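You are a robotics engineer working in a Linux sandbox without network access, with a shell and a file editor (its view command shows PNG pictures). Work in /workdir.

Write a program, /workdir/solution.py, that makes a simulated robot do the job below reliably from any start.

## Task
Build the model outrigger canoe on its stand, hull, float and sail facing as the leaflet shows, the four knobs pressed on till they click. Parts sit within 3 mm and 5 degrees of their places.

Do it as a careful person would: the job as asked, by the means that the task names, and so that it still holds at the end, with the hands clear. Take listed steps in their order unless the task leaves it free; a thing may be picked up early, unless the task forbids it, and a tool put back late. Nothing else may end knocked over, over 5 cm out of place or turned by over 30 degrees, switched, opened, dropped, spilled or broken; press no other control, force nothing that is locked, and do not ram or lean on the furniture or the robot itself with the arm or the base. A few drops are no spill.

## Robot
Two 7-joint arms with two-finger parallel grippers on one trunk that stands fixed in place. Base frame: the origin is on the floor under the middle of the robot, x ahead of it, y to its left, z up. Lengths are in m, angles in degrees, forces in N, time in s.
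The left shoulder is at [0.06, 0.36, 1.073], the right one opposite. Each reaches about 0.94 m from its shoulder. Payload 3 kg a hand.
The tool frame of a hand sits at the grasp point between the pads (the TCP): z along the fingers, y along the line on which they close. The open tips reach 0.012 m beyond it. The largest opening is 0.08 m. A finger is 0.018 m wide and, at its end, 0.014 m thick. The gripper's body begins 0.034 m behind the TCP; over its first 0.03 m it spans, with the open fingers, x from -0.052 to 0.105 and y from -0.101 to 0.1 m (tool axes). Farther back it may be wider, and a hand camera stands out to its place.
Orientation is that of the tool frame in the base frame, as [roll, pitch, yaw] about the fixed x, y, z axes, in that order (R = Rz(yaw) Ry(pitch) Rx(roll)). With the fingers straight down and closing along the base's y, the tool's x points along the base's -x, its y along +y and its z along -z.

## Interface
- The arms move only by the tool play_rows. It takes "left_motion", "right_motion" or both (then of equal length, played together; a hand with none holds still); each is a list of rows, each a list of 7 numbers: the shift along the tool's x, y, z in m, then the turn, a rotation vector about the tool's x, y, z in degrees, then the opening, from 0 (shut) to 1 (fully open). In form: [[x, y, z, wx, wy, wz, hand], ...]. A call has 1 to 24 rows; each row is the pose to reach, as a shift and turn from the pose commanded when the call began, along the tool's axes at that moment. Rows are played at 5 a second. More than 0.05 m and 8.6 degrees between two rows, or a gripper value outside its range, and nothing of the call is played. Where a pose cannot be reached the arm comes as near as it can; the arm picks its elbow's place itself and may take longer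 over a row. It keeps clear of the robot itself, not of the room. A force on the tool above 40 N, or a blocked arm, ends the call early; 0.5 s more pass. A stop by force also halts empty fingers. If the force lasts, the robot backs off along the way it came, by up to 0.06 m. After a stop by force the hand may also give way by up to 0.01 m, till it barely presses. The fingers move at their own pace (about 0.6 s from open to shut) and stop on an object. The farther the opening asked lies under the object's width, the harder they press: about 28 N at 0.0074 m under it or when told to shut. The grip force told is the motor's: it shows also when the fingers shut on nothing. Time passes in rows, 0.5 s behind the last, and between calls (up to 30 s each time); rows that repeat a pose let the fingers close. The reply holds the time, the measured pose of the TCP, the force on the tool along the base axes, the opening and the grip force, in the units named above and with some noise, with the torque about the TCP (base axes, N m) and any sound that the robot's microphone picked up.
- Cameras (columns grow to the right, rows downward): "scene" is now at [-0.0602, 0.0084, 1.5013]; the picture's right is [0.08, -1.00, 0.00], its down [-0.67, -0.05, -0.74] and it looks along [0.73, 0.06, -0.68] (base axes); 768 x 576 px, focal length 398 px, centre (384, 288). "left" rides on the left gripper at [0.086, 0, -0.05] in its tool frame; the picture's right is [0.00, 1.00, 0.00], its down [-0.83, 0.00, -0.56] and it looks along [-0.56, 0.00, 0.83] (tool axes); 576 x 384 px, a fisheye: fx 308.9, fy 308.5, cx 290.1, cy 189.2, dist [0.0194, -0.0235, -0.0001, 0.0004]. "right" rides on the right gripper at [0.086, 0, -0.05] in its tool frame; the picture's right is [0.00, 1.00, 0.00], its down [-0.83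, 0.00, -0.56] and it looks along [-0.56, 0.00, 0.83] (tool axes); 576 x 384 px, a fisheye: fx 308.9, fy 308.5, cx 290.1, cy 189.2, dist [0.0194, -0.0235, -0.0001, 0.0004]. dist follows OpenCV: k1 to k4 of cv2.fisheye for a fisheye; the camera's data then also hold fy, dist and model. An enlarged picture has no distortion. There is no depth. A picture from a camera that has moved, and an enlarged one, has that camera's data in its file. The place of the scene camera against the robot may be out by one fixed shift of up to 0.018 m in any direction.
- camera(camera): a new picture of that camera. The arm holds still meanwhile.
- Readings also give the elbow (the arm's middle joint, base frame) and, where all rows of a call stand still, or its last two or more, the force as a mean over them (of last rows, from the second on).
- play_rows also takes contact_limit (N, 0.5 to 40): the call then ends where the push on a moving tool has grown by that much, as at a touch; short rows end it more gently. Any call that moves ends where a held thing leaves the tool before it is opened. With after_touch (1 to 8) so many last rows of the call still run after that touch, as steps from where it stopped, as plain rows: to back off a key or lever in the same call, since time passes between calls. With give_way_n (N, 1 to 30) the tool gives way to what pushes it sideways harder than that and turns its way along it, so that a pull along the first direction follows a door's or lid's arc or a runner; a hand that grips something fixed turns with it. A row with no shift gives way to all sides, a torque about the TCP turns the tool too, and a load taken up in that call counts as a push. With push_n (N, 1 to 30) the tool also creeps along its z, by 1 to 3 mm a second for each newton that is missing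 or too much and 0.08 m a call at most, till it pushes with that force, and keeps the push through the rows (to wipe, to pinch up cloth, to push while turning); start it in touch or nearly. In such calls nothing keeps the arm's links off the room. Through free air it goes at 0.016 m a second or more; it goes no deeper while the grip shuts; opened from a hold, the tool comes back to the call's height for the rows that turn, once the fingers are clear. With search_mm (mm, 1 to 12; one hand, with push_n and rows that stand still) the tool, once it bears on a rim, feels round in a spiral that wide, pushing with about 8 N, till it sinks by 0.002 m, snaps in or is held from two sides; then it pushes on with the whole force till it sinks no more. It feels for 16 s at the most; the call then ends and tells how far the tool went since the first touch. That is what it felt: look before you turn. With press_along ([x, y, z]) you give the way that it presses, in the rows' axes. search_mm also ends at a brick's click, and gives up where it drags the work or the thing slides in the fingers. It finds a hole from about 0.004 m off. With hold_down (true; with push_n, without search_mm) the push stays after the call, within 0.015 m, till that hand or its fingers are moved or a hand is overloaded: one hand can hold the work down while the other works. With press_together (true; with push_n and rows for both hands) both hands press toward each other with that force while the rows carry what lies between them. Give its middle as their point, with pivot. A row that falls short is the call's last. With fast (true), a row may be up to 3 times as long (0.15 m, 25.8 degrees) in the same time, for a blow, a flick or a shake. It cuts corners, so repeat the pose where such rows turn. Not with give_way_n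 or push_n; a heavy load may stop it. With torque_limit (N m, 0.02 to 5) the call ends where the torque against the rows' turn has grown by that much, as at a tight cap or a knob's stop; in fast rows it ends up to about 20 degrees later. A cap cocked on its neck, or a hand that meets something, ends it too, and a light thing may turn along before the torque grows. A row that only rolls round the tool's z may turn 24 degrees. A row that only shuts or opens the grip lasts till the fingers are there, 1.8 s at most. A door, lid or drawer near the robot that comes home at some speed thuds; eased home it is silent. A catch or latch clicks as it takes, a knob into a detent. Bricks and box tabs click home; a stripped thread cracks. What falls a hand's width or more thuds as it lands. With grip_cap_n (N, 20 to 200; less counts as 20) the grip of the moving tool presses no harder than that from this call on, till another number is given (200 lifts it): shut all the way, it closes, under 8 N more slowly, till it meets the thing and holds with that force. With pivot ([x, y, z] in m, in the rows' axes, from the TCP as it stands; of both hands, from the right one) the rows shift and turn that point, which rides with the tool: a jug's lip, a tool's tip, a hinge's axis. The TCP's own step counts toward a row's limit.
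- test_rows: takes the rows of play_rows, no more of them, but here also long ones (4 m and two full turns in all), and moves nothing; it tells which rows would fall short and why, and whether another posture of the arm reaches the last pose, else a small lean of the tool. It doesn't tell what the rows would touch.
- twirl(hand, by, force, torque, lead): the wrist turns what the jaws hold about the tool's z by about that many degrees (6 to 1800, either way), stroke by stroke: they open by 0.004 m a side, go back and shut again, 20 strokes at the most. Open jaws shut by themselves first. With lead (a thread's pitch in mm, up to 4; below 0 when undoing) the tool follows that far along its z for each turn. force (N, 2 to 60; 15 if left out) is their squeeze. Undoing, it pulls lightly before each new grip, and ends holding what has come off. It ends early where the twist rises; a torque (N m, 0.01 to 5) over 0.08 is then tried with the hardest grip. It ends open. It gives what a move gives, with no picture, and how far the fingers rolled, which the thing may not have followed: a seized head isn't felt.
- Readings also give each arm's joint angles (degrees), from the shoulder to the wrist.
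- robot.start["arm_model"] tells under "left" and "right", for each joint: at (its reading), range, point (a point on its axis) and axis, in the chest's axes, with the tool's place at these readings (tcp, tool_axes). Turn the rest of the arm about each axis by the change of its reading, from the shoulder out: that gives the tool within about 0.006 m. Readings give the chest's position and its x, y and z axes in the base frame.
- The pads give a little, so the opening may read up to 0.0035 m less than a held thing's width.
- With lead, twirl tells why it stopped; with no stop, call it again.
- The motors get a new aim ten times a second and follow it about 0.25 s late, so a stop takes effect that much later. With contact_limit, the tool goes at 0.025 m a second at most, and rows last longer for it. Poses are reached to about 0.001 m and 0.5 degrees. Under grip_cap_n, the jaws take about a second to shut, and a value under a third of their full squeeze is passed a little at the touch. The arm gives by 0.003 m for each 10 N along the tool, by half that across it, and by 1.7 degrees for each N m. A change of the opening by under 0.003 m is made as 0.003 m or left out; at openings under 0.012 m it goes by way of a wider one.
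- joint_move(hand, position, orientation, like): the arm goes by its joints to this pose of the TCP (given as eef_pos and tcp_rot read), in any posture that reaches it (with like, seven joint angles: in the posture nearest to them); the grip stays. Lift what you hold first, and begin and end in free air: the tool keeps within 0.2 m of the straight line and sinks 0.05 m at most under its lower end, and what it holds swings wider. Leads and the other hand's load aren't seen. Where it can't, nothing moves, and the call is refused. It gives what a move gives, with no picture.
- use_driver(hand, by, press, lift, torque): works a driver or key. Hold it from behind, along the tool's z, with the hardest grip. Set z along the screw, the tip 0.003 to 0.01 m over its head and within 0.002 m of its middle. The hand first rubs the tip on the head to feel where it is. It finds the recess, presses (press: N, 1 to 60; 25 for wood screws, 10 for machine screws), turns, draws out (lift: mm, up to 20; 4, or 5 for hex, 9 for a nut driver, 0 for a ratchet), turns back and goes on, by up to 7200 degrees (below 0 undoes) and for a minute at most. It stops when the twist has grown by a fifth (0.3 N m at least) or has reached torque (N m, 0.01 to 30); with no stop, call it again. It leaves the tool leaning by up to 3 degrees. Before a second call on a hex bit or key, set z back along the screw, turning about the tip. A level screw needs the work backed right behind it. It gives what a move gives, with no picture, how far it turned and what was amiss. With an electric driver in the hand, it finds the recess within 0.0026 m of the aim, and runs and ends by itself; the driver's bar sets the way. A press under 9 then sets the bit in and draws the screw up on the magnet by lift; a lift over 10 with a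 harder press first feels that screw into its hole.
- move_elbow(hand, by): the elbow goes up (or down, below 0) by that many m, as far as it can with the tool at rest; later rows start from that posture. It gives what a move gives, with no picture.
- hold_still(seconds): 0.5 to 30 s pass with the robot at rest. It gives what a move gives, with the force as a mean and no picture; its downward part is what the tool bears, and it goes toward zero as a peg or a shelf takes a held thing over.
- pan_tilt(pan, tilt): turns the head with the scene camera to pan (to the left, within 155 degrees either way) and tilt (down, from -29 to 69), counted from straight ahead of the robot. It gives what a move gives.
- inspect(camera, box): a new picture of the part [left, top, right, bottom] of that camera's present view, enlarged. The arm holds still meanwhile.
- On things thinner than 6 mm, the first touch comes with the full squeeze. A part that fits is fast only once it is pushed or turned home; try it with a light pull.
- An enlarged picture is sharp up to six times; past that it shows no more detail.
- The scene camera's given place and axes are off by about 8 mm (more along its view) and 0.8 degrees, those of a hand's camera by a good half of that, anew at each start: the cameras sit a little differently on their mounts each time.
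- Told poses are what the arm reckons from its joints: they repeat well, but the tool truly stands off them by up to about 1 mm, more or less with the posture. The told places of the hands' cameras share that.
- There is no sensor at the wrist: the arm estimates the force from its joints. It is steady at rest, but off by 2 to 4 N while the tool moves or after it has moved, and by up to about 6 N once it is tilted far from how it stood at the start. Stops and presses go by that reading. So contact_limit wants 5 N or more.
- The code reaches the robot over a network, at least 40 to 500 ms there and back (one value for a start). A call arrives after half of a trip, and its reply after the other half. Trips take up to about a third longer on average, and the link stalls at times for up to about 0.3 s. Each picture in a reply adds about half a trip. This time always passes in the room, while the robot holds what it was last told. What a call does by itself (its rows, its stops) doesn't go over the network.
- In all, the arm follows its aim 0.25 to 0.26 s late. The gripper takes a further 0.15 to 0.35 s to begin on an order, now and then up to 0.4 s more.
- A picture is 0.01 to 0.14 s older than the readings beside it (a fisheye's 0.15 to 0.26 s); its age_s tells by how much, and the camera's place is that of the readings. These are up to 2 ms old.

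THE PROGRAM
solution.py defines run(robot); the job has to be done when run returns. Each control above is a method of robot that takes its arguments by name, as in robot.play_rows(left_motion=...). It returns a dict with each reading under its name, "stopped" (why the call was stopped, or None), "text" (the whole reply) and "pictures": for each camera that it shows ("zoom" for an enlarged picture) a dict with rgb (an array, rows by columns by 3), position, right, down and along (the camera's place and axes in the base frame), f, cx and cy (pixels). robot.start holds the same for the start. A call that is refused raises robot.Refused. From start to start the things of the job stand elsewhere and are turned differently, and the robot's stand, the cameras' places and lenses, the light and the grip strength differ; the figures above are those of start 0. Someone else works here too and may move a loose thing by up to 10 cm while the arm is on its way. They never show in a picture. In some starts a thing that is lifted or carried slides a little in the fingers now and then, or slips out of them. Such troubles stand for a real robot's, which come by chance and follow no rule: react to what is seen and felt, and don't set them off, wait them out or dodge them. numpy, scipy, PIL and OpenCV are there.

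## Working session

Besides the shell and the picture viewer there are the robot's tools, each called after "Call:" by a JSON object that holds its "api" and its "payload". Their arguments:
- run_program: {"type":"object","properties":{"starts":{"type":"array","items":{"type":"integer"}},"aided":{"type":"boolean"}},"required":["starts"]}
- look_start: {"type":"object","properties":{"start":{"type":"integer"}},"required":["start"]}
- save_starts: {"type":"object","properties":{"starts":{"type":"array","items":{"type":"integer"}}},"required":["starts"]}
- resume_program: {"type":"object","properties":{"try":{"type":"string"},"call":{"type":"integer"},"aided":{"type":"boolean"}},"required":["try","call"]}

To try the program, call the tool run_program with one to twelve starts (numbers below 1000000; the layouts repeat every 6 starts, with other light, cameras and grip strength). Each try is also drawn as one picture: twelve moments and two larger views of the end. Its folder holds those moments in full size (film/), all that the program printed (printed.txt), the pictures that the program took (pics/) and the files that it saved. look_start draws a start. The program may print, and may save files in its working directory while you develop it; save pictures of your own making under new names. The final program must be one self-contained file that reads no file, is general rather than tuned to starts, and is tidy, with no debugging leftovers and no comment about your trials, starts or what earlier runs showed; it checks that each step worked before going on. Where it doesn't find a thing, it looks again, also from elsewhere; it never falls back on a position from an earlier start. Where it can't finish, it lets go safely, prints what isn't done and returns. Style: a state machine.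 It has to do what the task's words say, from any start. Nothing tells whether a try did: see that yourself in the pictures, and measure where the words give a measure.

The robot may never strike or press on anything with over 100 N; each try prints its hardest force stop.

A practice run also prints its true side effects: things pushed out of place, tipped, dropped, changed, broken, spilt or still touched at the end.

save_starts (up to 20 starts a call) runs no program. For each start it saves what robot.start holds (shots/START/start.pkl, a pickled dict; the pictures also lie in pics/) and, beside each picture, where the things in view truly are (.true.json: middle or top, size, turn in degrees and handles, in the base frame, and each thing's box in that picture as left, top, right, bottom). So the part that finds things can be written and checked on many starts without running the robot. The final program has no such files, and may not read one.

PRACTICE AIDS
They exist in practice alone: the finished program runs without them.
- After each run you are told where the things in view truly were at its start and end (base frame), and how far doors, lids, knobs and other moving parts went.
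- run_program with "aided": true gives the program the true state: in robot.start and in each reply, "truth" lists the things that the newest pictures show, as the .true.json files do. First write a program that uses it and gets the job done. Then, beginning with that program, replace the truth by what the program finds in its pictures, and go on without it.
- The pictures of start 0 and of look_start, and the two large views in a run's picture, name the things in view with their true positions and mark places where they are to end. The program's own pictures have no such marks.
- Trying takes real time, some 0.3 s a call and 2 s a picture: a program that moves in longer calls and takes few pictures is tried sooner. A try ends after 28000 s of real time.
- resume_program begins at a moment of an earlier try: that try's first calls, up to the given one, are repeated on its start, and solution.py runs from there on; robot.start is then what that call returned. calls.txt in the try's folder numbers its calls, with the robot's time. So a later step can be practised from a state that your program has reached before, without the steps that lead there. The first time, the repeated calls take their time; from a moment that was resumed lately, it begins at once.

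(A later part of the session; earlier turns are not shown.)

```bash
cd /workdir; cat src/70_sight.py src/80_job.py
```

```text
# ------------------------------------------------------------ finding things

ROUGH = dict(stand=(5, 2), hull=(5, 2), float=(6, 2), leaflet=(12, 3), sail=(4, 4))


def sight(view, thing, spread, scene):
    return locate(view, thing.shape, thing.pose, spread, scene)


def convincing(fit):
    return fit.quality > 0.5 and fit.colour > 0.4 and fit.quality + fit.colour > 1.2


def on_table(kind, mm=None, degrees=None):
    """How far a thing that stands on the table may be off after a rough look."""
    mm, degrees = ROUGH.get(kind, (4, 5)) if mm is None else (mm, degrees)
    lean, sag = (1.5, 1) if kind == 'sail' else (0.03, 0.05)
    return spread_of([mm, mm, sag], [lean, lean, degrees])


def search(room, view, kind):
    """The best match in the view for one more thing of this kind, or None."""
    shape, scene = SHAPES[kind], room.scene()
    taken = cKDTree(np.concatenate([[(9, 9, 9)]] + [thing.cloud for thing in room.things]))

    def allowed(poses):
        middles = poses[:, :3, :3] @ shape.middle + poses[:, :3, 3]
        usable = (middles[:, 0] > room.front) & (middles[:, 1] > room.right) & (middles[:, 1] < room.left)
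        if kind == 'leaflet':
            return usable & (poses[:, 0, 1] > 0.8) & (middles[:, 0] < 1.12)
        usable &= (poses[:, 0, :3] @ shape.cloud[::20].T).min(1) + poses[:, 0, 3] > room.front - 0.04
        if room.all('leaflet'):
            local = carry(inverse(room.the('leaflet').pose), middles)
            usable &= (local[:, 1] < -0.1) | (np.abs(local[:, 0]) > 0.22)
        return usable & (middles[:, 0] < 1.08) & (taken.query(middles, distance_upper_bound=0.02)[0] > 0.012)

    if kind == 'sail':
        poses = [holder.pose @ flat(0, 0, 7.5 * MM, yaw) for holder in room.all('holder') for yaw in (0, 90, 180, 270)]
    else:
        poses = spot(view, shape, [flat(0, 0, room.height)], scene, allowed)
    if kind in ('stand', 'hull'):
        poses += [pose @ flat(0, 0, 0, 180) for pose in poses[:1]]
    spread = on_table(kind) if kind == 'sail' else on_table(kind, 3 + 30 * shape.radius, 5)
    fits = [sight(view, Thing(kind, pose), spread, scene) for pose in poses]
    fits = [fit for fit in fits if convincing(fit) or (kind == 'leaflet' and fit.colour > 0.4)]
    return max(fits, key=merit, default=None)


def take_stock(room, views):
    """Add to the room what it lacks of the kit and the views show."""
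    for kind, count in KIT.items():
        while len(room.all(kind)) < count:
            fits = [fit for fit in (search(room, view, kind) for view in views) if fit]
            if not fits:
                break
            room.things.append(Thing(kind, max(fits, key=merit).pose))


def merit(fit):
    return fit.merit + 0.5 * fit.colour + 0.1 * np.log(fit.points + 1)


def measure_table(room, views):
    """The edges of the table top. The wall stands at its right edge."""
    points = []
    for view in views:
        top = view.colours['table'] & (view.silhouette(view.covers) == 0)
        count, labels = cv2.connectedComponents(cv2.morphologyEx(top.astype(np.uint8), cv2.MORPH_OPEN, np.ones((9, 9))))
        patches = [np.argwhere(labels == label)[::5, ::-1] for label in range(1, count)]
        patches = [view.onto_height(patch, room.height) for patch in patches if len(patch) > 1000]
        points += [patch for patch in patches if 0.55 < np.median(patch[:, 0]) < 1.0]
    if not points:
        raise Lost('the table is not in sight')
    points = np.concatenate(points)
    points = points[points[:, 0] < 1.0]
    room.front, room.right = np.percentile(points[:, :2], 0.2, axis=0)
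    room.left = np.percentile(points[:, 1], 99.8)


# --------------------------------------------------------- the state machine

REST = dict(left=(0.45, 0.55, 1.05), right=(0.42, -0.36, 1.05))
LOOKOUTS = [dict(left=(0.55, 0.29, 1.12), right=(0.53, -0.16, 1.13)),
            dict(left=(0.66, 0.42, 1.1), right=(0.62, -0.02, 1.12)),
            dict(left=(0.62, 0.12, 1.1), right=(0.6, -0.34, 1.12))]
HALVES = dict(left=(-0.12, 0.62), right=(-0.52, 0.25))
HOVER, ENTRY = 2.5 * MM, 4 * MM
TIGHT = ('cover', 'seat', 'sail')
PROBES = [(0, 0), (0, 0), (1, 0), (-1, 0), (0, 1), (0, -1), (2, 0), (-2, 0)]
PRESS_LIMIT = 35
MOST_TROUBLES = 8


def say(*words):
    print(*words, flush=True)


class Job:
    """Each state is a method that returns the next state."""

    def __init__(self, robot):
        readings = dict(robot.start)
        self.hands = {side: Hand(robot, side, readings) for side in ('left', 'right')}
        self.room = Room()
        self.stand_home = self.work_place = None
        self.hand = self.thing = self.step = self.plan = self.spare_place = None
        self.probe = self.troubles = 0

    def run(self):
        state = self.calibrate
        while state:
            try:
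                state = state()
            except Trouble as trouble:
                say('Trouble:', trouble)
                self.troubles += 1
                state = self.recover if self.troubles < MOST_TROUBLES else self.give_up

    # ---- moving

    def other(self, hand):
        return self.hands['left' if hand.side == 'right' else 'right']

    def travel(self, hand, target):
        self.rest(self.other(hand))
        hand.move(*self.room.route(hand, target), stride=0.02 if hand.load else 0.04, roomy=True)

    def rest(self, hand):
        if not hand.load and apart(hand.pose, tool_pose(REST[hand.side]))[0] > 0.02:
            hand.move(*self.room.route(hand, tool_pose(REST[hand.side])), stride=0.04, roomy=True)

    def grasp(self, thing, make_plan):
        """Look at the thing from close by and grip it; the plan is checked anew for the pose that is seen."""
        plan = make_plan(None)
        for _ in range(3):
            if plan is None:
                break
            hand = plan.hand
            hand.opening = plan.width + spare_to_grip(thing.kind)
            self.travel(hand, raised(thing.pose @ plan.grip, 0.045))
            self.find(hand.look(thing.corners, 0.15), thing, on_table(thing.kind))
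            former, plan = plan, make_plan(plan)
            if plan and plan.choice == former.choice:
                return self.close_in(thing, plan)
        raise Trouble(f'no grip on the {thing.kind} holds up at a closer look')

    def close_in(self, thing, plan):
        hand = plan.hand
        hand.move(raised(thing.pose @ plan.grip, 0.025))
        self.find(hand.look(thing.corners, 0.12), thing, on_table(thing.kind, 1, 1))
        hand.move(raised(thing.pose @ plan.grip, 0.012), stride=0.012)
        hand.move(thing.pose @ plan.grip, stride=0.006)
        seen = inverse(hand.pose) @ thing.pose
        hand.grip(0)
        if abs(hand.width - plan.width + 1 * MM) > 2.5 * MM:
            raise Lost(f'the fingers shut on {hand.width / MM:.0f} mm, not on the {thing.kind}')
        in_tool = inverse(plan.grip)
        in_tool[[0, 2], 3] = seen[[0, 2], 3]
        hand.load = Load(thing, in_tool, hand.width)
        self.plan = plan
        return hand

    def lift(self, hand):
        """Draw the load up along its own axis, and see how it hangs in the fingers."""
        thing = hand.load.thing
        hand.move(shifted(hand.pose, thing.pose[:3, 2] * 0.04 if thing.kind == 'sail' else UP * 0.02), stride=0.008)
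        self.find_load(hand.look(thing.corners, 0.2), hand)

    def release(self, hand, rise):
        kind, hand.load = hand.load.thing.kind, None
        hand.grip(hand.width + MM + spare_to_release(kind))
        hand.move(raised(hand.pose, rise), stride=0.01)

    # ---- looking

    def find(self, view, thing, spread):
        """Update a thing's pose from the view; it has to be about where it is expected."""
        if thing.kind == 'stand' or (thing.step and thing.step.base == 'stand'):
            rest = self.room.height + PLATE * MM * (thing.kind != 'stand')
            self.room.shift(thing, flat(*thing.pose[:2, 3], rest, yaw_of(thing.pose)))
        fit = sight(view, thing, spread, self.room.scene(thing))
        if fit.quality < 0.35 or (fit.quality + fit.colour < 0.9 and thing not in self.room.built()):
            raise Lost(f'the {thing.kind} is not where it was')
        self.room.shift(thing, fit.pose)
        return fit

    def find_load(self, view, hand):
        """Update how the load lies in the fingers: it slides along the pads and swings between them."""
        thing, axes = hand.load.thing, hand.pose[:3, :3]
        lever = thing.pose[:3, 3] - hand.pose[:3, 3]
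        fits = []
        for mm, degrees in (((1, 0.4, 1), (0.6, 1.5, 1)), ((5, 0.7, 5), (2, 10, 3))):
            fits.append(sight(view, thing, spread_of(mm, degrees, axes, lever), self.room.scene(thing)))
            if fits[0].quality > 0.7:
                break
        fit = max(fits, key=lambda fit: fit.quality + fit.colour)
        if not convincing(fit):
            raise Lost(f'the {thing.kind} is not seen in the fingers')
        thing.pose, hand.load.in_tool = fit.pose, inverse(hand.pose) @ fit.pose

    def look_at_joint(self, mm, lean=0.25):
        """Update the poses of the load and of its base from one picture."""
        hand, step = self.hand, self.step
        around = np.array(list(itertools.product((-1, 1), repeat=3))) * (0.09, 0.09, 0)
        joint = carry(self.goal(), step.joint)
        if step.kind == 'sail':
            return self.look_at_foot(joint + UP * step.depth, mm)
        view = hand.look(np.r_[self.thing.corners, joint + around])
        self.find_load(view, hand)
        for kind in {'boom': ('hull', 'float'), 'hull': ()}.get(step.kind, (step.base,)):
            give = 0.15 if kind == 'stand' else lean
            self.find(view, self.room.the(kind), spread_of([mm, mm, 0.4 + give], [give, give, mm / 2]))

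    def look_at_foot(self, hole, mm):
        """The mast's foot hangs far below the camera, so it takes a much enlarged picture."""
        hand, sail, hull = self.hand, self.thing, self.room.the('hull')
        view = hand.look([hole, sail.pose[:3, 3]], 0.16, detail=5)
        self.find(view, hull, on_table('hull', mm, 0.2))
        spread = spread_of(0.2, (0.3 * mm, 0.3 * mm, 0.5), lever=sail.pose[:3, 3] - hand.pose[:3, 3])
        fit = sight(view, sail, spread, self.room.scene(sail))
        if not convincing(fit):
            raise Lost('the foot of the mast is not seen')
        sail.pose, hand.load.in_tool = fit.pose, inverse(hand.pose) @ fit.pose

    # ---- planning

    def bases(self):
        return {kind: self.room.the(kind).pose for kind in ('stand', 'hull', 'float') if self.room.all(kind)}

    def goal(self):
        return self.step.goal(self.bases(), TWISTS.get(self.step.kind, (0,))[self.plan.goal])

    def miss(self):
        """How far the load's joint is off its place, along the axes of the room."""
        return carry(self.thing.pose, self.step.joint) - carry(self.goal(), self.step.joint)

    def stand_is_far(self):
        return len(self.room.built()) == 1 and apart(self.room.the('stand').pose, self.work_place)[0] > 0.025

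    def track(self):
        """The stand all along its way to the work place, and the whole canoe there."""
        stand = self.room.the('stand').pose
        if not self.stand_is_far():
            return canoe(stand, STEPS)
        way = [Thing('stand', between(stand, self.work_place, share)) for share in (0, 0.3, 0.6)]
        return way + canoe(self.work_place, STEPS)

    def plan_step(self, thing, step, without=(), keep=None):
        """A plan for the step with this thing, among the things as they will stand when its turn comes."""
        room, hands, earlier = self.room, list(self.hands.values()), STEPS[:STEPS.index(step)]
        built = room.built()
        if self.stand_is_far() or step is not self.step:
            built = canoe(self.work_place if self.stand_is_far() else room.the('stand').pose, earlier)
        gone = {other.kind for other in earlier + [step]} if step is not self.step else ()
        rest = [other for other in room.others(thing, *room.built(), *without) if other.kind not in gone]
        bases = {other.kind: other.pose for other in built}
        goals = [step.goal(bases, twist) for twist in TWISTS.get(step.kind, (0,))]
        if step.kind == 'hull' and self.stand_is_far():
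            return room.plan([self.hands['right']], thing, goals, step.depth, room.built() + rest, built + rest, keep)
        return room.plan(hands, thing, goals, step.depth, built + rest, keep=keep)

    def next_step_for(self, thing):
        done = [other.step for other in self.room.things]
        return next(step for step in STEPS if step.kind == thing.kind and step not in done)

    def find_spare_place(self, thing):
        """A free place to which the thing can be taken, and from which it can be fitted."""
        room, hands = self.room, list(self.hands.values())
        if room.plan(hands, thing, [None]) is None:
            return None
        for place in room.free_places(thing, room.others(thing) + self.track())[:60]:
            if room.plan(hands, thing, [place]):
                if self.plan_step(Thing(thing.kind, place), self.next_step_for(thing), [thing]):
                    return place
        return None

    def in_the_way(self, thing):
        """Whether the stand would run into the thing, or the canoe would shut it in."""
        gap = cKDTree(cloud_of(self.track())).query(thing.cloud, distance_upper_bound=0.15)[0].min()
        return gap < 0.012 or (gap < 0.15 and self.plan_step(thing, self.next_step_for(thing)) is None)

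    # ---- states

    def calibrate(self):
        for side, hand in self.hands.items():
            hand.move(tool_pose(LOOKOUTS[0][side]), stride=0.04, roomy=True)
            hand.calibrate()
        return self.survey

    def survey(self):
        """Find all things that aren't built in, from further lookouts where some are missing."""
        room = self.room
        kept = room.all('leaflet') + (room.built() if len(room.built()) > 1 else [])
        for number in range(len(LOOKOUTS)):
            views = []
            for side, hand in self.hands.items():
                hand.opening = 0.0
                self.travel(hand, tool_pose(LOOKOUTS[number][side], tilt=-18))
                hand.grip(0)
                views.append(hand.look([(x, y, room.height) for x in (0.5, 1.0) for y in HALVES[side]], 0))
            if room.front is None:
                for hand, view in zip(self.hands.values(), views):
                    top = itertools.product(np.linspace(0.56, 0.95, 40), np.linspace(*HALVES[hand.side], 70), [room.height])
                    hand.balance = view.balance = view.tint_at(np.array(list(top)))
                measure_table(room, views)
            if number == 0:
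                room.things = kept
            take_stock(room, views)
            if len(room.things) == sum(KIT.values()):
                break
        if self.stand_home is None:
            self.stand_home = room.the('stand').pose
            self.work_place = flat(room.front + 0.1, self.stand_home[1, 3] - 0.025, room.height, -90)
        return self.choose

    def choose(self):
        """The next step in the leaflet's order, and the part for it; first, though, what has to be set aside."""
        room = self.room
        done = [thing.step for thing in room.things]
        self.step = next((step for step in STEPS if step not in done), None)
        if self.step is None:
            return self.return_stand
        parts = [thing for thing in room.loose() if thing.kind == self.step.kind]
        if not parts:
            raise Lost(f'no {self.step.kind} is in sight')
        if self.step.kind == 'hull':
            for thing in room.loose():
                if thing.kind != 'hull' and self.in_the_way(thing):
                    self.thing, self.spare_place = thing, self.find_spare_place(thing)
                    if self.spare_place is not None:
                        return self.pick_aside
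        plans = [(self.plan_step(thing, self.step), thing) for thing in parts]
        if any(plan for plan, _ in plans):
            self.thing = min((pair for pair in plans if pair[0]), key=lambda pair: pair[0].cost)[1]
            return self.pick
        neighbours = [other for other in room.loose() if other not in parts and other.kind != 'sail'
                      and any(self.plan_step(thing, self.step, [other]) for thing in parts)]
        for thing in parts + neighbours:
            self.thing, self.spare_place = thing, self.find_spare_place(thing)
            if self.spare_place is not None:
                return self.pick_aside
        raise Trouble(f'no grip serves the {self.step.name}')

    def pick_aside(self):
        hands = list(self.hands.values())
        self.hand = self.grasp(self.thing, lambda keep: self.room.plan(hands, self.thing, [self.spare_place], keep=keep))
        self.lift(self.hand)
        return self.put_down

    def put_down(self):
        """Set the load down on the table: at the spare place, or at any other that the hand can serve."""
        room, hand, thing = self.room, self.hand, self.thing
        points, opening = cloud_of(room.others(thing)), hand.width + spare_to_release(thing.kind)
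        places = [] if self.spare_place is None else [self.spare_place]
        places += room.free_places(thing, room.others(thing) + self.track() * (thing.kind != 'hull'))[:400]
        self.spare_place = None
        place = next((place for place in places if room.approach(
            hand, raised(place, MM) @ inverse(hand.load.in_tool), opening, points, 0.03) is not None), None)
        if place is None:
            raise Trouble(f'there is no free place for the {thing.kind}')
        self.travel(hand, raised(place, 0.015) @ inverse(hand.load.in_tool))
        self.find_load(hand.look(thing.corners, 0.2), hand)
        hand.move(raised(place, 0.006) @ inverse(hand.load.in_tool), stride=0.006)
        hand.sink(thing.pose[2, 3] - place[2, 3])
        self.release(hand, 0.04)
        thing.pose = place
        self.find(hand.look(thing.corners, 0.15), thing, on_table(thing.kind))
        return self.survey if self.troubles else self.choose

    def pick(self):
        self.spare_place = None
        self.hand = self.grasp(self.thing, lambda keep: self.plan_step(self.thing, self.step, keep=keep))
        self.lift(self.hand)
        return self.draw_stand if self.stand_is_far() else self.bring

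    def draw_stand(self):
        """The far cradle is out of reach: while one hand holds the hull aside, the other slides the stand near."""
        room, hand, stand, plan = self.room, self.other(self.hand), self.room.the('stand'), self.plan
        points, in_tool = cloud_of(room.others(self.thing)), self.hand.load.in_tool
        asides = [flat(room.front + x, self.work_place[1, 3] - 0.36, room.height + z, -90) @ inverse(in_tool)
                  for z in (0.035, 0.07) for x in (0.08, 0.04, 0)]
        self.travel(self.hand, max(asides, key=lambda pose: room.approach(
            self.hand, pose, self.hand.width, points, 0.03) is not None))
        self.grasp(stand, lambda keep: room.plan([hand], stand, [self.work_place], keep=keep))
        self.plan = plan
        target = self.work_place @ inverse(hand.load.in_tool)
        hand.move(raised(target, hand.pose[2, 3] - target[2, 3]), stride=0.01)
        self.release(hand, 0.1)
        self.find(hand.look(stand.corners), stand, on_table('stand'))
        self.rest(hand)
        return self.bring

    def bring(self):
        hand, step = self.hand, self.step
        if step.kind == 'hull':
            stand, sightings = self.room.the('stand'), []
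            for side in (-0.17, 0.08):
                self.travel(hand, self.goal() @ flat(0.02, side, 0.09) @ inverse(hand.load.in_tool))
                sightings.append(self.find(hand.look(stand.corners), stand, spread_of([2, 2, 0.5], [0.15, 0.15, 1])))
            stand.pose = between(sightings[0].pose, sightings[1].pose, 0.5)
        self.travel(hand, raised(self.goal(), step.depth + 0.02) @ inverse(hand.load.in_tool))
        if step.kind == 'sail':
            self.find_load(hand.look(self.thing.corners), hand)
        self.look_at_joint(2.5)
        self.probe = 0
        return self.align

    def align(self):
        """Hold the part just over its place, square to it."""
        hand, height = self.hand, self.step.depth + HOVER
        for _ in range(3):
            hand.move(raised(self.goal(), height + 3 * MM) @ inverse(hand.load.in_tool), stride=0.006)
            self.look_at_joint(0.8)
            distance, angle = apart(self.thing.pose, raised(self.goal(), height + 3 * MM))
            if distance < 2 * MM and angle < 0.7:
                break
        play = (0.4 if self.step.kind in TIGHT else 1) * MM
        aim = turn('z', heading(hand.pose) / DEG) @ np.r_[np.array(PROBES[self.probe]) * (play + 0.2 * MM), height]
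        for gain in (1, 0.8, 0.6, 0.6, 0.6, 0.6, 0.6, 0.6):
            hand.hop((aim - self.miss()) * (gain, gain, 1))
            if np.linalg.norm((self.miss() - aim)[:2]) < 0.6 * play:
                break
        return self.enter

    def enter(self):
        """Lower the part a little way in; where it stays on the rim, try again close by."""
        hand, step = self.hand, self.step
        short = hand.sink(self.miss()[2] - (step.depth - ENTRY) * (step.base != 'stand'))
        self.look_at_joint(0.8, 1.5)
        if self.miss()[2] < step.depth - 2.8 * MM and short < 2.5 * MM:
            return self.seat
        hand.move(raised(hand.pose, 0.008 + max(short, 0)), stride=0.004)
        self.probe += 1
        if self.probe == len(PROBES):
            raise Trouble(f'the {step.name} does not go in')
        self.look_at_joint(1.5)
        return self.align

    def seat(self):
        hand, knob = self.hand, self.step.kind == 'knob'
        short = hand.sink(self.miss()[2] - (2 if knob else 0.5) * MM)
        if short > 1.5 * MM:
            hand.move(raised(hand.pose, short - MM), stride=0.004)
        self.release(hand, 0.02 if knob else 0.04)
        return self.press if knob else self.check

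    def press(self):
        """A knob would slide in the pads, so it is pressed home with the shut fingertips."""
        hand, knob = self.hand, self.thing
        hand.grip(0)
        knob.pose = raised(self.goal(), 1.5 * MM)
        self.find(hand.look(knob.corners, 0.3), knob, spread_of([1.5, 1.5, 0.3], 1))
        top = carry(self.goal(), (0, 0, knob.shape.high[2]))
        hand.move(tool_pose(top + UP * 0.0175, heading(hand.pose) / DEG), stride=0.004)
        if not hand.press(PRESS_LIMIT):
            raise Trouble(f'the {self.step.name} did not click')
        hand.move(raised(hand.pose, 0.03), stride=0.01)
        return self.check

    def check(self):
        """See that the part sits in its place; one that doesn't counts as loose again."""
        thing, step = self.thing, self.step
        thing.pose = self.goal()
        view = self.hand.look(thing.corners, 0.3)
        if step.base != 'stand':
            self.find(view, self.room.the(step.base), on_table('hull', 1, 0.5))
        thing.pose = self.goal()
        self.find(view, thing, spread_of([1, 1, 2], [2, 2, 1]))
        distance, angle = apart(thing.pose, self.goal())
        if distance > 3.5 * MM or angle > 3.5:
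            say(f'The {step.name} is {distance / MM:.1f} mm and {angle:.1f} degrees off its place.')
            self.troubles += 1
            return self.choose if self.troubles < MOST_TROUBLES else self.give_up
        if step.base != 'stand':
            thing.pose = self.goal()
        thing.step, self.troubles = step, 0
        return self.choose

    def return_stand(self):
        """Slide the stand back to where it stood, with two fingertips against its near edge."""
        room, stand = self.room, self.room.the('stand')
        points, way = cKDTree(cloud_of(room.others(*room.built()))), []
        for share in np.linspace(0, 1, 31):
            pose = between(stand.pose, self.stand_home, share)
            if points.query(cloud_of(canoe(pose, STEPS)), distance_upper_bound=0.02)[0].min() < 0.01:
                break
            way.append(pose)
        pusher = tool_pose((0, -0.094, 0.0175), -90, 30)
        behind = stand.pose @ flat(0, -0.01, 0) @ pusher
        hand = next((hand for hand in self.hands.values() if way and room.approach(
            hand, behind, FULL_OPENING, cloud_of(room.others(*room.built())), 0.05) is not None
            and hand.arm.solve(np.array(way) @ pusher)[1].all()), None)
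        if hand is None:
            say('The stand stays near the robot: there is no free way back.')
            return self.finish
        hand.opening = FULL_OPENING
        self.travel(hand, shifted(behind, 0.06 * -behind[:3, 2]))
        hand.move(behind, stride=0.01)
        hand.move(stand.pose @ pusher, stride=0.003)
        hand.move(way[-1] @ pusher, stride=0.005)
        room.shift(stand, way[-1])
        hand.move(way[-1] @ flat(0, -0.03, 0.01) @ pusher, shifted(way[-1] @ pusher, (-0.1, 0, 0.12)), stride=0.01)
        self.find(hand.look(stand.corners), stand, on_table('stand', 10, 4))
        return self.finish

    def finish(self):
        for hand in self.hands.values():
            self.rest(hand)
        say('The canoe is built.')
        return None

    def recover(self):
        """Free the hands, put down what is still held, and look at the table anew."""
        for hand in self.hands.values():
            load = hand.load
            if load and (hand.width < load.width - 5 * MM or load.thing.kind == 'stand'):
                if load.thing.kind != 'stand':
                    self.room.things.remove(load.thing)
                hand.load = None
            if not hand.load and hand.opening == 0 and hand.width > 2 * MM:
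                hand.grip(hand.width + 0.008)
            if hand.pose[2, 3] < 1.0:
                hand.move(raised(hand.pose, 0.05), stride=0.01)
        return self.put_down if self.hand and self.hand.load else self.survey

    def give_up(self):
        done = [thing.step for thing in self.room.things]
        say('Not done:', ', '.join(step.name for step in STEPS if step not in done))
        return None


def run(robot):
    Job(robot).run()
```

```bash
cd /workdir; cat dev/hooks.py dev/build.py dev/lib.py dev/data.py dev/show.py dev/ed.py dev/t_survey.py; ls dev runs | head -120
```

```text
# ======== development hooks (not part of the final program) ========
import pickle, time, traceback
from PIL import Image
np.set_printoptions(precision=2,suppress=True,linewidth=170)
_LOG=open('log.txt','w',buffering=1); _N=dict(call=0,view=0,job=None,last=None)
def _log(*a): print(*a,file=_LOG)
def _mm(d): return (d*[1e3,1e3,1e3,1/DEG,1/DEG,1/DEG]).round(2)
_say=say
def say(*w):
    _log('SAY',*[x for x in w if '\n' not in str(x)])
    if not str(w[0]).startswith((' ','time')) and '\n' not in str(w[0]): _say(*w)
_call=Hand.call
def _c(self,name,**kw):
    r=_call(self,name,**kw); _N['call']+=1
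    if name!='inspect':
        m=kw.get(self.side+'_motion'); t=r['text']; extra=[l for l in t.split('\n') if not l.startswith(('left_','right_','time_s','chest','head pan','left j','right j'))]
        _log(f"c{_N['call']} {r['time_s']} {name} {self.side[0]}",len(m) if m else '',{k:v for k,v in kw.items() if 'motion' not in k and name!='joint_move'} or '',(self.pose[:3,3]*1e3).round(1),'yaw %.0f'%(heading(self.pose)/DEG),'F',self.force,'w %.1f g %.0f'%(self.width*1e3,r[self.side+'_grip_force']),'j3 %.0f j7 %.0f ey %.2f'%(*(self.joints[[2,6]]/DEG),r[self.side+'_elbow'][1]),' | '.join(extra))
    return r
Hand.call=_c
def _flush():
    v=_N['last']
    if v is None: return
    _N['last']=None; im=v.rgb.copy()
    for kind,pose,scene,_ in v.fits:
        for u,w in Outline(v,SHAPES[kind],pose,scene,4).pixels: cv2.circle(im,(int(u*16),int(w*16)),8,(0,255,0),-1,cv2.LINE_AA,4)
    Image.fromarray(im).save('v%03d.jpg'%v.n,quality=88)
    pickle.dump(dict(png=cv2.imencode('.png',v.rgb)[1],f=v.f,cx=v.centre[0]+.5,cy=v.centre[1]+.5,pose=v.pose,balance=v.balance,tcp=v.tcp,width=v.width,side=v.side,things=v.things,fits=[(k,p,e) for k,p,s,e in v.fits],call=v.call),open('v%03d.pkl'%v.n,'wb'))
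_look=Hand.look
def _l(self,*a,**k):
    _flush(); v=_look(self,*a,**k); _N['view']+=1; v.n=_N['view']; v.fits=[]; v.tcp=self.pose; v.width=self.width; v.side=self.side; v.call=_N['call']; _N['last']=v
    v.things=[(t.kind,t.pose,t.step and t.step.name) for t in _N['job'].room.things]; _log(f"c{_N['call']} view {v.n} {self.side} f={v.f:.0f}"); return v
Hand.look=_l
_sight=sight
def sight(view,thing,spread,scene):
    f=_sight(view,thing,spread,scene); view.fits.append((thing.kind,f.pose,scene,(thing.pose,spread)))
    if _N['job'].state_name not in('survey',): _log(f'   fit {thing.kind} q {f.quality:.2f} p {f.proof:.2f} c {f.colour:.2f} n {f.points:.0f} d',_mm(difference(f.pose,thing.pose)),'at',(f.pose[:3,3]*1e3).round(1),'%.1f'%yaw_of(f.pose),(f.pose[:2,2]/DEG).round(1))
    return f

def _wrap(name):
    fn=getattr(Job,name)
    def w(self):
        self.state_name=name; _log(f"== {name} {self.step.name if self.step else ''} (call {_N['call']}, {time.process_time():.0f}s cpu)")
        pickle.dump(_snapshot(self),open(f"s{_N['call']:04d}_{name}.pkl",'wb'))
        r=fn(self)
        if name=='survey':
            for t in self.room.things: _log('   ',t.kind,(t.middle*1e3).round(),round(yaw_of(t.pose)),round(lean_of(t.pose)),t.step and t.step.name)
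            _log('    table',self.room.height,self.room.front,self.room.right,self.room.left)
        return r
    w.__name__=name; setattr(Job,name,w)
import inspect as _insp
_src=[n for n,f in vars(Job).items() if callable(f)]
for _n in _src[_src.index('calibrate'):]: _wrap(_n)
def _snapshot(job):
    def enc(x):
        if isinstance(x,Hand): return ('H',x.side)
        if isinstance(x,Step): return ('S',STEPS.index(x))
        if isinstance(x,Thing): return ('T',job.room.things.index(x)) if x in job.room.things else None
        if isinstance(x,Plan): return ('P',{k:enc(v) for k,v in vars(x).items()})
        if isinstance(x,Load): return ('L',{k:enc(v) for k,v in vars(x).items()})
        return ('V',x)
    return dict(things=[{k:enc(v) for k,v in vars(t).items()} for t in job.room.things],room={k:v for k,v in vars(job.room).items() if k!='things'},
        job={k:enc(v) for k,v in vars(job).items() if k not in('hands','room') and not callable(v)},hands={s:dict(mount=enc(h.mount),balance=enc(h.balance),opening=enc(h.opening),load=enc(h.load)) for s,h in job.hands.items()},
        start={k:v for k,v in _N['start'].items() if k in('arm_model','chest position','chest axes')},lens={s:{k:(v if k!='rgb' else np.zeros(v.shape[:2]+(0,))) for k,v in h.lens.items()} for s,h in job.hands.items()},call=_N['call'],
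        readings={k:v for k,v in job.hands['left'].readings.items() if k.startswith(('left','right'))})
def _restore(job,snap):
    def dec(e):
        if e is None: return None
        t,x=e
        return job.hands[x] if t=='H' else STEPS[x] if t=='S' else job.room.things[x] if t=='T' else Plan(**{k:dec(v) for k,v in x.items()}) if t=='P' else Load(**{k:dec(v) for k,v in x.items()}) if t=='L' else x
    vars(job.room).update(snap['room']); job.room.things=[Thing(**{k:dec(v) for k,v in t.items()}) for t in snap['things']]
    for k,v in snap['job'].items(): setattr(job,k,dec(v))
    for s,d in snap['hands'].items():
        for k,v in d.items(): setattr(job.hands[s],k,dec(v))
_RESUME=None
def run(robot):
    snap=None
    if _RESUME:
        import base64; snap=pickle.loads(base64.b64decode(_RESUME))
        robot.start.update(snap['start']); robot.start['pictures']=snap['lens']; _N['call']=snap['call']
    _N['start']=robot.start; job=_N['job']=Job(robot); job.state_name=''
    if snap:
        _restore(job,snap); job.calibrate=getattr(job,job.state_name)
    try: job.run()
    except Exception: _log(traceback.format_exc()); raise
    finally: _flush()
"""build.py [final] | [resume snapshot.pkl] [extra files]"""
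import glob,sys,base64
text=''.join(open(f).read() for f in sorted(glob.glob('/workdir/src/*.py'))).rstrip()+'\n'
args=sys.argv[1:]
if args[:1]!=['final']:
    text+='\n\n'+open('/workdir/dev/hooks.py').read()
    for a in args:
        if a.endswith('.pkl'): text+='\n_RESUME=%r\n'%base64.b64encode(open(a,'rb').read())
        else: text+='\n\n'+open(a).read()
open('/workdir/solution.py','w').write(text); compile(text,'solution.py','exec'); print(text.count('\n'),'lines')
import pickle, glob, os, sys, time
from PIL import Image
def _load(*names):
    for n in names:
        exec(compile(open(n).read(),n,'exec'),globals())
def load(f): return pickle.load(open(f,'rb'))
_load(*sorted(glob.glob('/workdir/src/*.py')))
np.set_printoptions(precision=3,suppress=True,linewidth=200)
def draw(view,scene,k=1,im=None,col=(0,255,0)):
    if im is None: im=cv2.resize(view.rgb,None,fx=k,fy=k,interpolation=cv2.INTER_CUBIC)
    for pr in scene:
        o=Outline(view,pr[0],pr[1],[q for q in scene if q is not pr],spacing=4)
        for u,v in (o.pixels+0.5)*k-0.5: cv2.circle(im,(int(round(u*16)),int(round(v*16))),10,col,-1,cv2.LINE_AA,4)
    return im
def grid(ims,cols,f='/workdir/pics/m.png'):
    w=max(i.shape[1] for i in ims); h=max(i.shape[0] for i in ims)
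    W=np.zeros((h*((len(ims)+cols-1)//cols),w*cols,3),np.uint8)
    for k,i in enumerate(ims): W[(k//cols)*h:(k//cols)*h+i.shape[0],(k%cols)*w:(k%cols)*w+i.shape[1]]=i
    Image.fromarray(W).save(f)
def told_pose(picture):
    axes = np.column_stack([picture['right'], picture['down'], picture['along']])
    return frame(picture['position'], Rotation.from_matrix(axes).as_matrix())
def tcp_of(p):
    h='left' if p['name'][0]=='l' else 'right'; r=p['read']
    return frame(r[h+'_eef_pos'],Rotation.from_euler('xyz',r[h+'_tcp_rot'],degrees=True).as_matrix()), r[h+'_grip_width']
NOM=frame((0.086,0,-0.0507),Rotation.from_matrix(np.c_[[0,1,0],[-.8273,0,-.5618],[-.5618,0,.8273]]).as_matrix())
def mmdeg(d): return d*[1e3,1e3,1e3,1/DEG,1/DEG,1/DEG]
import json
KIND={'canoe stand':'stand','canoe hull':'hull','outrigger float':'float','canoe sail':'sail','deck cover':'cover','canoe seat':'seat','cross boom':'boom','boom knob':'knob','mast holder':'holder','leaflet':'leaflet'}
def truth(s):
    out={}
    for f in glob.glob(f'/workdir/shots/{s}/pics/*.true.json'):
        for t in json.load(open(f))['things']:
            k=KIND.get(t['name'])
            if k and t['centre'][0]<1.12: out[(k,tuple(t['centre']))]=t
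    res=[]
    for (k,c),t in out.items():
        m=SHAPES[k].middle*[1,1,0]
        p=flat(c[0],c[1],0.74,t['yaw'])@frame(-m)
        if k=='sail':
            h=[u for (kk,_),u in out.items() if kk=='holder']; p=flat(*h[0]['centre'][:2],0.7475,t['yaw']) if h else raised(p,0.0075)
        res.append((k,p))
    return res
def cover_shape_(w):
    cov=Shape(); s=w*500
    for e in(-1,1):
        cov.box((-12,12),sorted((e*(s-2),e*(s+17))),(-9,12),'x'); cov.prism([(-13,e*(s+5)),(13,e*(s+5)),(13,e*(s+30)),(-13,e*(s+30))],-36,-6,'x')
    cov.box((-25,25),(-101,101),(-100,-32),'x'); return cov.finish()
def view_of(run,n):
    d=load(glob.glob(f'/workdir/runs/{run}*')[0]+f'/v{n:03d}.pkl')
    v=View(dict(rgb=cv2.imdecode(d['png'],1),f=d['f'],cx=d['cx'],cy=d['cy']),d['pose'],[(gripper_cover(d['width']),d['tcp'])]); v.d=d; v.fits=[]
    if d.get('balance'): v.balance=d['balance']
    elif n in(5,6): v.balance=table_tint(v)
    elif n>6:
        key=(run,d['side'])
        if key not in _BAL: _BAL[key]=view_of(run,5 if d['side']=='left' else 6).balance
        v.balance=_BAL[key]
    return v
_BAL={}
def table_tint(v): return v.tint_at(np.array([(x,y,0.74) for x in np.arange(.56,.95,.01) for y in np.arange(-.5,.65,.01)]))
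class _R:
    class Refused(Exception): pass
def job_from(path):
    snap=load(glob.glob(path)[0]); r=_R(); r.start=dict(snap['start'],pictures=snap['lens'],**snap['readings'])
    src=open('/workdir/dev/hooks.py').read(); i=src.index('def _restore'); j=src.index('_RESUME=None'); exec(src[i:j],globals())
    job=Job(r); _restore(job,snap); return job
exec(open('/workdir/dev/lib.py').read())
import re
def carries(runs):
    """lists of (run, n, kind, in_tool) for each carry"""
    out=[]
    for d in runs:
        run=os.path.basename(d); held={'l':False,'r':False}; cur=None
        for line in open(d+'/log.txt'):
            m=re.match(r'c\d+ \S+ play_rows (.).* w (\S+) g (\S+)',line)
            if m:
                h=float(m[2])>3 and float(m[3])>5
                if h and not held[m[1]]: cur=[]; out.append(cur)
                held[m[1]]=h
            m=re.match(r'c\d+ view (\d+) (.)',line)
            if m and held[m[2]]:
                v=load(f'{d}/v{int(m[1]):03d}.pkl')
                if v['fits'] and v['fits'][0][0]!='stand' and v['f']<1100: cur.append((run,int(m[1]),v['fits'][0][0],inverse(v['tcp'])@v['fits'][0][1]))
    return [c for c in out if c]
def scene_of(v,kind,pose):
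    T=v.d['things']; i=min((i for i,t in enumerate(T) if t[0]==kind),key=lambda i:apart(T[i][1],pose)[0])
    return [(SHAPES[k],p) for j,(k,p,_) in enumerate(T) if j!=i]
def start_view(s,side,f=250):
    st=load(f'/workdir/shots/{s}/start.pkl'); p=st['pictures'][side]
    K=np.array([[p['f'],0,p['cx']-.5],[0,p['fy'],p['cy']-.5],[0,0,1]]); W,H=576,350
    Kn=np.array([[f,0,W/2-.5],[0,f,H/2-.5],[0,0,1.]])
    m=cv2.fisheye.initUndistortRectifyMap(K,np.array(p['dist']),np.eye(3),Kn,(W,H),cv2.CV_32FC1)
    rgb=cv2.remap(np.ascontiguousarray(p['rgb']),*m,cv2.INTER_CUBIC,borderMode=cv2.BORDER_REPLICATE)
    tcp=frame(st[side+'_eef_pos'],Rotation.from_euler('xyz',st[side+'_tcp_rot'],degrees=True).as_matrix())
    v=View(dict(rgb=rgb,f=f,cx=W/2,cy=H/2),told_pose(p),[(gripper_cover(0.08),tcp)]); v.fits=[]; v.balance=table_tint(v)
    return v
def logs_of(v):
    L=np.log(cv2.GaussianBlur(v.rgb.astype(np.float32),(0,0),0.7)+6)
    return np.dstack([L[...,0]-L[...,1],L[...,1]-L[...,2],L.mean(2)])
"""show.py cols run:n run:rn ...  -> pics/m.png (r = raw)"""
import sys,glob,numpy as np,pickle,cv2
from PIL import Image,ImageDraw
cols=int(sys.argv[1]); ims=[]; run=None
for a in sys.argv[2:]:
    if ':' in a: run,a=a.split(':')
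    d=glob.glob(f'/workdir/runs/{run.replace("/","_start")}*')[0]
    if a.startswith('r'): im=Image.fromarray(cv2.imdecode(pickle.load(open(f'{d}/v{int(a[1:]):03d}.pkl','rb'))['png'],1))
    else: im=Image.open(f'{d}/v{int(a):03d}.jpg')
    im=im.resize((576,576*im.height//im.width),Image.BICUBIC); ImageDraw.Draw(im).text((4,4),f'{run}:{a}',fill=(255,255,0)); ims.append(im)
W=Image.new('RGB',(576*cols,576*((len(ims)+cols-1)//cols)))
for k,i in enumerate(ims): W.paste(i,(k%cols*576,k//cols*576))
if W.width>1400: W=W.resize((1400,W.height*1400//W.width),Image.LANCZOS)
W.save('/workdir/pics/m.png')
def sub(f,a,b):
    s=open(f).read(); assert s.count(a)==1,(f,a,s.count(a)); open(f,'w').write(s.replace(a,b))
def between(f,a,b,new):
    s=open(f).read(); i=s.index(a); j=s.index(b,i) if b else len(s); open(f,'w').write(s[:i]+new+s[j:])
G,SH,PA,FI,AR,RO,SI,JO=['/workdir/src/'+n+'.py' for n in('10_geometry','20_shapes','30_parts','40_fit','50_arms','60_room','70_sight','80_job')]
exec(open('/workdir/dev/data.py').read())
def judge(name,vs,T):
    t0=time.time(); room=Room(); measure_table(room,vs); take_stock(room,vs); msg=[]; left=list(room.things)
    for k,p in T:
        c=[t for t in left if t.kind==k and np.linalg.norm(t.middle-carry(p,SHAPES[k].middle))<(0.03 if k in('leaflet','sail') else 0.015)]
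        if not c: msg.append('MISS '+k); continue
        left.remove(c[0]); per=dict(seat=180,boom=180,holder=90,knob=1e-9).get(k,360); d=(yaw_of(c[0].pose)-yaw_of(p)+per/2)%per-per/2
        if abs(d)>6: msg.append(f'YAW {k} {d:.0f}')
    have={k for k,p in T}; msg+=['FALSE %s %s'%(t.kind,(t.middle*1e3).round()) for t in left if t.kind in have]
    print(name,'%.0fs'%(time.time()-t0),'%.3f %.3f %.3f'%(room.front,room.right,room.left),msg,flush=True)
if sys.argv[1]=='runs':
    for d in sorted(sum((glob.glob(f'/workdir/runs/{r}*') for r in sys.argv[2:]),[])):
        run=os.path.basename(d); judge(run,[view_of(run,n) for n in(5,6)],truth(int(run.split('start')[1])%6))
else:
    for s in range(int(sys.argv[1]),int(sys.argv[2])): judge(s,[start_view(s,x) for x in('left','right')],truth(s))
dev:
ba.py
ba2.pkl
ba2.py
ba_state.pkl
base.py
build.py
col.pkl
colours.pkl
data.py
ed.py
explore_common.py
fingerba.pkl
fingerba.py
fingercal.pkl
fingercal.py
hooks.py
kin.py
l.sh
lib.py
mont.py
old_fit.py
old_shapes.py
oldlib.py
pmodels.py
rect.py
show.py
sim.py
src_v1
t_survey.py
x.py
x_motion.py
x_motion2.py
x_motion3.py

runs:
002_start1
003_start0
004_start0
005_start0
006_start0
007_start0
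008_start0
008_start1
008_start10
008_start11
008_start2
008_start3
008_start4
008_start5
008_start6
008_start7
008_start8
008_start9
009_start0
010_start0
011_start0
012_start0
013_start0
014_start0
015_start0
016_start0
017_start0
018_start0
019_start0
020_start0
021_start0
022_start0
023_start0
024_start0
025_start0
026_start0
027_start0
028_start0
029_start12
029_start13
029_start14
029_start15
029_start16
029_start17
030_start0
031_start15
032_start18
032_start19
032_start20
032_start21
032_start22
032_start23
```

```bash
cd /workdir; ls runs/032_start18 | head -30; ls runs/032_start18/film; cat dev/sim.py; sed -n '/== pick sail/,$p' runs/032_start18/log.txt | head -70
```

```text
calls.txt
film
film.png
log.txt
pics
printed.txt
s0000_calibrate.pkl
s0010_survey.pkl
s0022_choose.pkl
s0022_pick.pkl
s0035_draw_stand.pkl
s0054_bring.pkl
s0062_align.pkl
s0066_enter.pkl
s0068_seat.pkl
s0071_check.pkl
s0072_choose.pkl
s0072_pick.pkl
s0086_bring.pkl
s0091_align.pkl
s0096_enter.pkl
s0098_seat.pkl
s0101_check.pkl
s0102_choose.pkl
s0102_pick.pkl
s0114_bring.pkl
s0118_align.pkl
s0122_enter.pkl
s0124_seat.pkl
s0127_check.pkl
00_0s.png
01_22s.png
02_57s.png
03_98s.png
04_123s.png
05_156s.png
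06_194s.png
07_243s.png
08_300s.png
09_423s.png
10_521s.png
11_624s.png
"""sim.py first last [v]: planning-only runs on real (0-5) and jittered (>=100) layouts"""
exec(open('/workdir/dev/lib.py').read())
snap=load('/workdir/runs/023_start0/s0214_pick.pkl')
RANGES=dict(stand=[(812,88,-90,22,18,13)],hull=[(648,57,-90,32,32,11)],holder=[(808,-250,180,35,40,30)],float=[(865,272,0,90,10,6)],
 cover=[(850,350,180,85,15,35),(810,455,0,90,18,40)],seat=[(660,335,-90,65,45,35),(740,385,-90,90,60,40)],boom=[(815,-92,0,60,28,12),(820,-155,0,45,18,10)],
 knob=[(640,-200,0,65,60,180),(660,-220,0,65,70,180),(690,-140,0,80,85,180),(730,-220,0,80,80,180)])
def layout(s):
    if s<100:
        T=dict(); L=[Thing(k,p) for k,p in truth(s)]
        sail=[t for t in L if t.kind=='sail'][0]
        if not any(t.kind=='holder' for t in L):
            sail.pose=flat(0.861-0.059*.99,-0.255+0.009,0.7475,171); L.append(Thing('holder',raised(sail.pose,-0.0075)))
        if not any(t.kind=='leaflet' for t in L): L.append(Thing('leaflet',flat(1.045,0.025,0.74,-90)))
        return L
    r=np.random.default_rng(s)
    L=[Thing('leaflet',flat(1.045,0.025,0.74,-90))]
    for k,rs in RANGES.items():
        for x,y,a,dx,dy,da in rs:
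            for n in range(300):
                u=r.uniform(-1,1,3); p=flat((x+u[0]*dx)*MM,(y+u[1]*dy)*MM,0.74,a+u[2]*da)@frame(-SHAPES[k].middle*[1,1,0])
                new=[Thing(k,p)]+([Thing('sail',raised(p,0.0075))] if k=='holder' else [])
                if cKDTree(cloud_of([t for t in L if t.kind!='sail'])[:,:2]).query(new[0].cloud[:,:2])[0].min()>(0.018 if k not in('stand',) else 0.002): break
            else: return layout(s+100000)
            L+=new
    if s>=1000:  # somebody moves a thing
        for n in range(300):
            t=L[r.integers(len(L))]
            if t.kind in('leaflet','stand','holder','sail'): continue
            a=r.uniform(0,6.28); d=r.uniform(0.03,0.1); p=shifted(t.pose,(d*np.cos(a),d*np.sin(a),0)); c=Thing(t.kind,p).cloud
            if c[:,0].min()>0.54 and cKDTree(cloud_of([o for o in L if o is not t and o.kind!='sail'])[:,:2]).query(c[:,:2])[0].min()>0.015: t.pose=p; break
    return L
class Robot:
    class Refused(Exception): pass
    def __init__(s): s.start=dict(snap['start'],pictures=snap['lens'],**snap['readings'])
def setpose(h,p):
    h.readings[h.side+'_eef_pos']=p[:3,3]; h.readings[h.side+'_tcp_rot']=Rotation.from_matrix(p[:3,:3]).as_euler('xyz',degrees=True)
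    if h.load: h.load.thing.pose=p@h.load.in_tool
def play(self,poses,**o):
    if not self.arm.solve(np.array(poses))[1].all(): J.notes.append('IK!'+J.trace[-1])
    setpose(self,poses[-1]); w=self.opening
    if w==0 and self.load: w=self.load.width
    elif w==0 and getattr(J,'closing',None): w=J.closing-0.001; J.closing=None
    self.readings[self.side+'_grip_width']=w
    return dict(stopped=None,text='snap')
Hand.play=play; Hand.look=lambda *a,**k:None; Hand.calibrate=lambda s:None
Job.find=lambda s,v,t,sp:Fit(t.pose,sp); Job.find_load=Job.look_at_joint=lambda *a,**k:None
_ci=Job.close_in
def ci(s,t,p): s.closing=p.width; s.trace.append(f'[{p.hand.side[0]}{p.choice[1]//len(TILTS)}/{TILTS[p.choice[1]%len(TILTS)]}]'); return _ci(s,t,p)
Job.close_in=ci
def measure_table(room,views): room.front,room.right,room.left=0.525,-0.535,0.69
def take_stock(room,views): room.things+=[t for t in J.world if t not in room.things]
def say(*w): J.notes.append(' '.join(map(str,w)))
_src=[n for n,f in vars(Job).items() if callable(f)]
def _wrap(n):
    f=getattr(Job,n)
    def w(s):
        if n in('pick','pick_aside','drag','recover','return_stand'): s.trace.append(n.replace('pick','p')+':'+(s.thing.kind if s.thing else ''))
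        if n=='recover': s.troubles+=4
        return f(s)
    setattr(Job,n,w)
for n in _src[_src.index('calibrate'):]: _wrap(n)
def plot(L,f='/workdir/pics/m.png'):
    im=np.full((500,1100,3),255,np.uint8)
    for t in L:
        for p in t.cloud: cv2.circle(im,(int((0.55-p[1])*1000),int((1.0-p[0])*1000)),1,(int(min(255,(p[2]-.74)*2500)),100,0 if not t.step else 255),-1)
    Image.fromarray(im).save(f)
if __name__=='__main__':
  for s in range(int(sys.argv[1]),int(sys.argv[2])+1):
    J=Job(Robot()); J.world=layout(s); J.notes=[]; J.trace=['']; t0=time.time()
    for side,h in J.hands.items(): setpose(h,tool_pose(REST[side]))
    J.run(); ok='The canoe is built.' in J.notes
    print(s,'OK' if ok else 'FAIL',round(time.time()-t0),[n[:60] for n in dict.fromkeys(J.notes) if n!='The canoe is built.'],' '.join(J.trace) if len(sys.argv)>3 else [t for t in J.trace if t.startswith(('p_a','drag'))],flush=True)
    if not ok and len(sys.argv)>3: plot(J.room.things)
== pick sail (call 443, 107s cpu)
c444 593.7 play_rows r 6  [655.5  -4.2 956.1] yaw 1 F [-0.1  2.8  0.7] w 32.0 g 0 j3 -13 j7 24 ey -0.22 
c445 595.5 play_rows r 6  [ 781.1 -199.3 1001. ] yaw 5 F [ 0.1 -1.   0.9] w 32.0 g 0 j3 -14 j7 3 ey -0.28 
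c446 596.4 play_rows r 1  [ 801.1 -231.6 1008.6] yaw 5 F [-1.1  0.2 -0.7] w 32.0 g 0 j3 -14 j7 -0 ey -0.29 
c447 view 113 right f=478
   fit sail q 0.76 c 0.97 n 229 d [ 1.29 -1.85 -2.35 -0.22 -0.03 -0.07] sd 0.39 at [ 797.1 -230.9  745. ] 155.1 [ 1.5 -0.5]
c448 597.9 play_rows r 1  [ 803.3 -232.7  985.7] yaw 5 F [0.4 0.7 0.1] w 32.0 g 0 j3 -14 j7 -0 ey -0.29 
c449 view 114 right f=462
   fit sail q 0.77 c 0.99 n 234 d [-0.94  1.99  0.11  0.05  0.11  0.09] sd 0.31 at [ 796.1 -228.9  745.1] 155.2 [ 1.6 -0.6]
c450 599.4 play_rows r 2  [ 802.4 -230.4  973.7] yaw 6 F [-0.1  1.1  0.9] w 32.0 g 0 j3 -14 j7 -1 ey -0.29 
c451 600.5 play_rows r 3  [ 802.1 -231.5  959.6] yaw 5 F [ 0.5 -0.2  1.4] w 32.0 g 0 j3 -14 j7 -0 ey -0.29 
c452 601.7 play_rows r 2  [ 802.2 -231.6  961.3] yaw 5 F [0.2 0.2 4. ] w 11.6 g 32 j3 -14 j7 -0 ey -0.29 
c453 603.4 play_rows r 6  [ 802.7 -232.1 1000. ] yaw 5 F [-0.4  0.4  0.2] w 11.9 g 32 j3 -14 j7 0 ey -0.29 
c454 view 115 right f=389
   fit sail q 0.66 c 0.99 n 195 d [-0.93 -0.48 -0.28 -0.1   0.52  1.2 ] sd 0.22 at [ 795.7 -229.3  785.2] 156.1 [ 2.3 -0.7]
   fit sail q 0.66 c 0.99 n 195 d [-1.04 -0.48 -0.4  -0.1   0.64  1.28] sd 0.23 at [ 795.6 -229.3  785.1] 156.1 [ 2.4 -0.7]
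== bring sail (call 454, 109s cpu)
c455 608.1 play_rows r 12  [ 728.5  -79.1 1053.2] yaw 69 F [-0.1  1.5 -2.2] w 11.9 g 32 j3 -4 j7 -47 ey -0.26 
c456 610.4 play_rows r 9  [ 670.2   40.7 1036.7] yaw 118 F [0.3 1.  0.3] w 11.9 g 32 j3 6 j7 -83 ey -0.23 
c457 view 116 right f=464
   fit sail q 0.62 c 0.90 n 243 d [ 2.67 -6.2   0.81 -1.41 -0.58  1.33] sd 0.19 at [672.5  35.2 822.6] -89.1 [-0.7  1.6]
   fit sail q 0.64 c 0.94 n 229 d [-0.68  0.05  2.87  0.92  0.65  0.88] sd 0.16 at [669.2  41.5 824.7] -89.5 [ 0.5 -0.7]
c458 view 117 right f=1332
   fit hull q 0.81 c 0.79 n 372 d [ 1.17  0.24 -0.01  0.    0.01  0.29] sd 0.07 at [671.1  66.3 756. ] -90.2 [ 0. -0.]
   fit sail q 0.64 c 0.34 n 146 d [ 0.27  0.13  0.02  0.04 -0.07  0.31] sd 0.20 at [669.4  41.6 824.7] -89.2 [ 0.5 -0.7]
SAY Trouble: the foot of the mast is not seen
== recover sail (call 458, 112s cpu)
== put_down sail (call 458, 112s cpu)
c459 617.0 play_rows r 12  [ 663.   -75.2 1077.5] yaw 47 F [0.2 0.4 1.4] w 11.9 g 32 j3 -4 j7 -22 ey -0.27 
c460 620.2 play_rows r 13  [ 653.  -211.8 1100.6] yaw -40 F [-0.1  0.2  0.3] w 11.9 g 32 j3 -16 j7 52 ey -0.32 
c461 621.5 joint_move r  {'hand': 'right', 'position': [0.653, -0.2118, 1.1006], 'orientation': [-179.9, -0.4, 139.5], 'like': [13.952524887402165, 10.11341343839273, 0.0, 101.03900263615797, 0.2844011101673042, 69.16539895373312, 54.325275082272654]} [ 653.1 -211.5 1100.5] yaw -40 F [0.3 1.3 0.4] w 11.9 g 32 j3 -2 j7 54 ey -0.33 
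SAY Trouble: the sail left the right hand
== give_up sail (call 461, 114s cpu)
SAY Not done: sail
```

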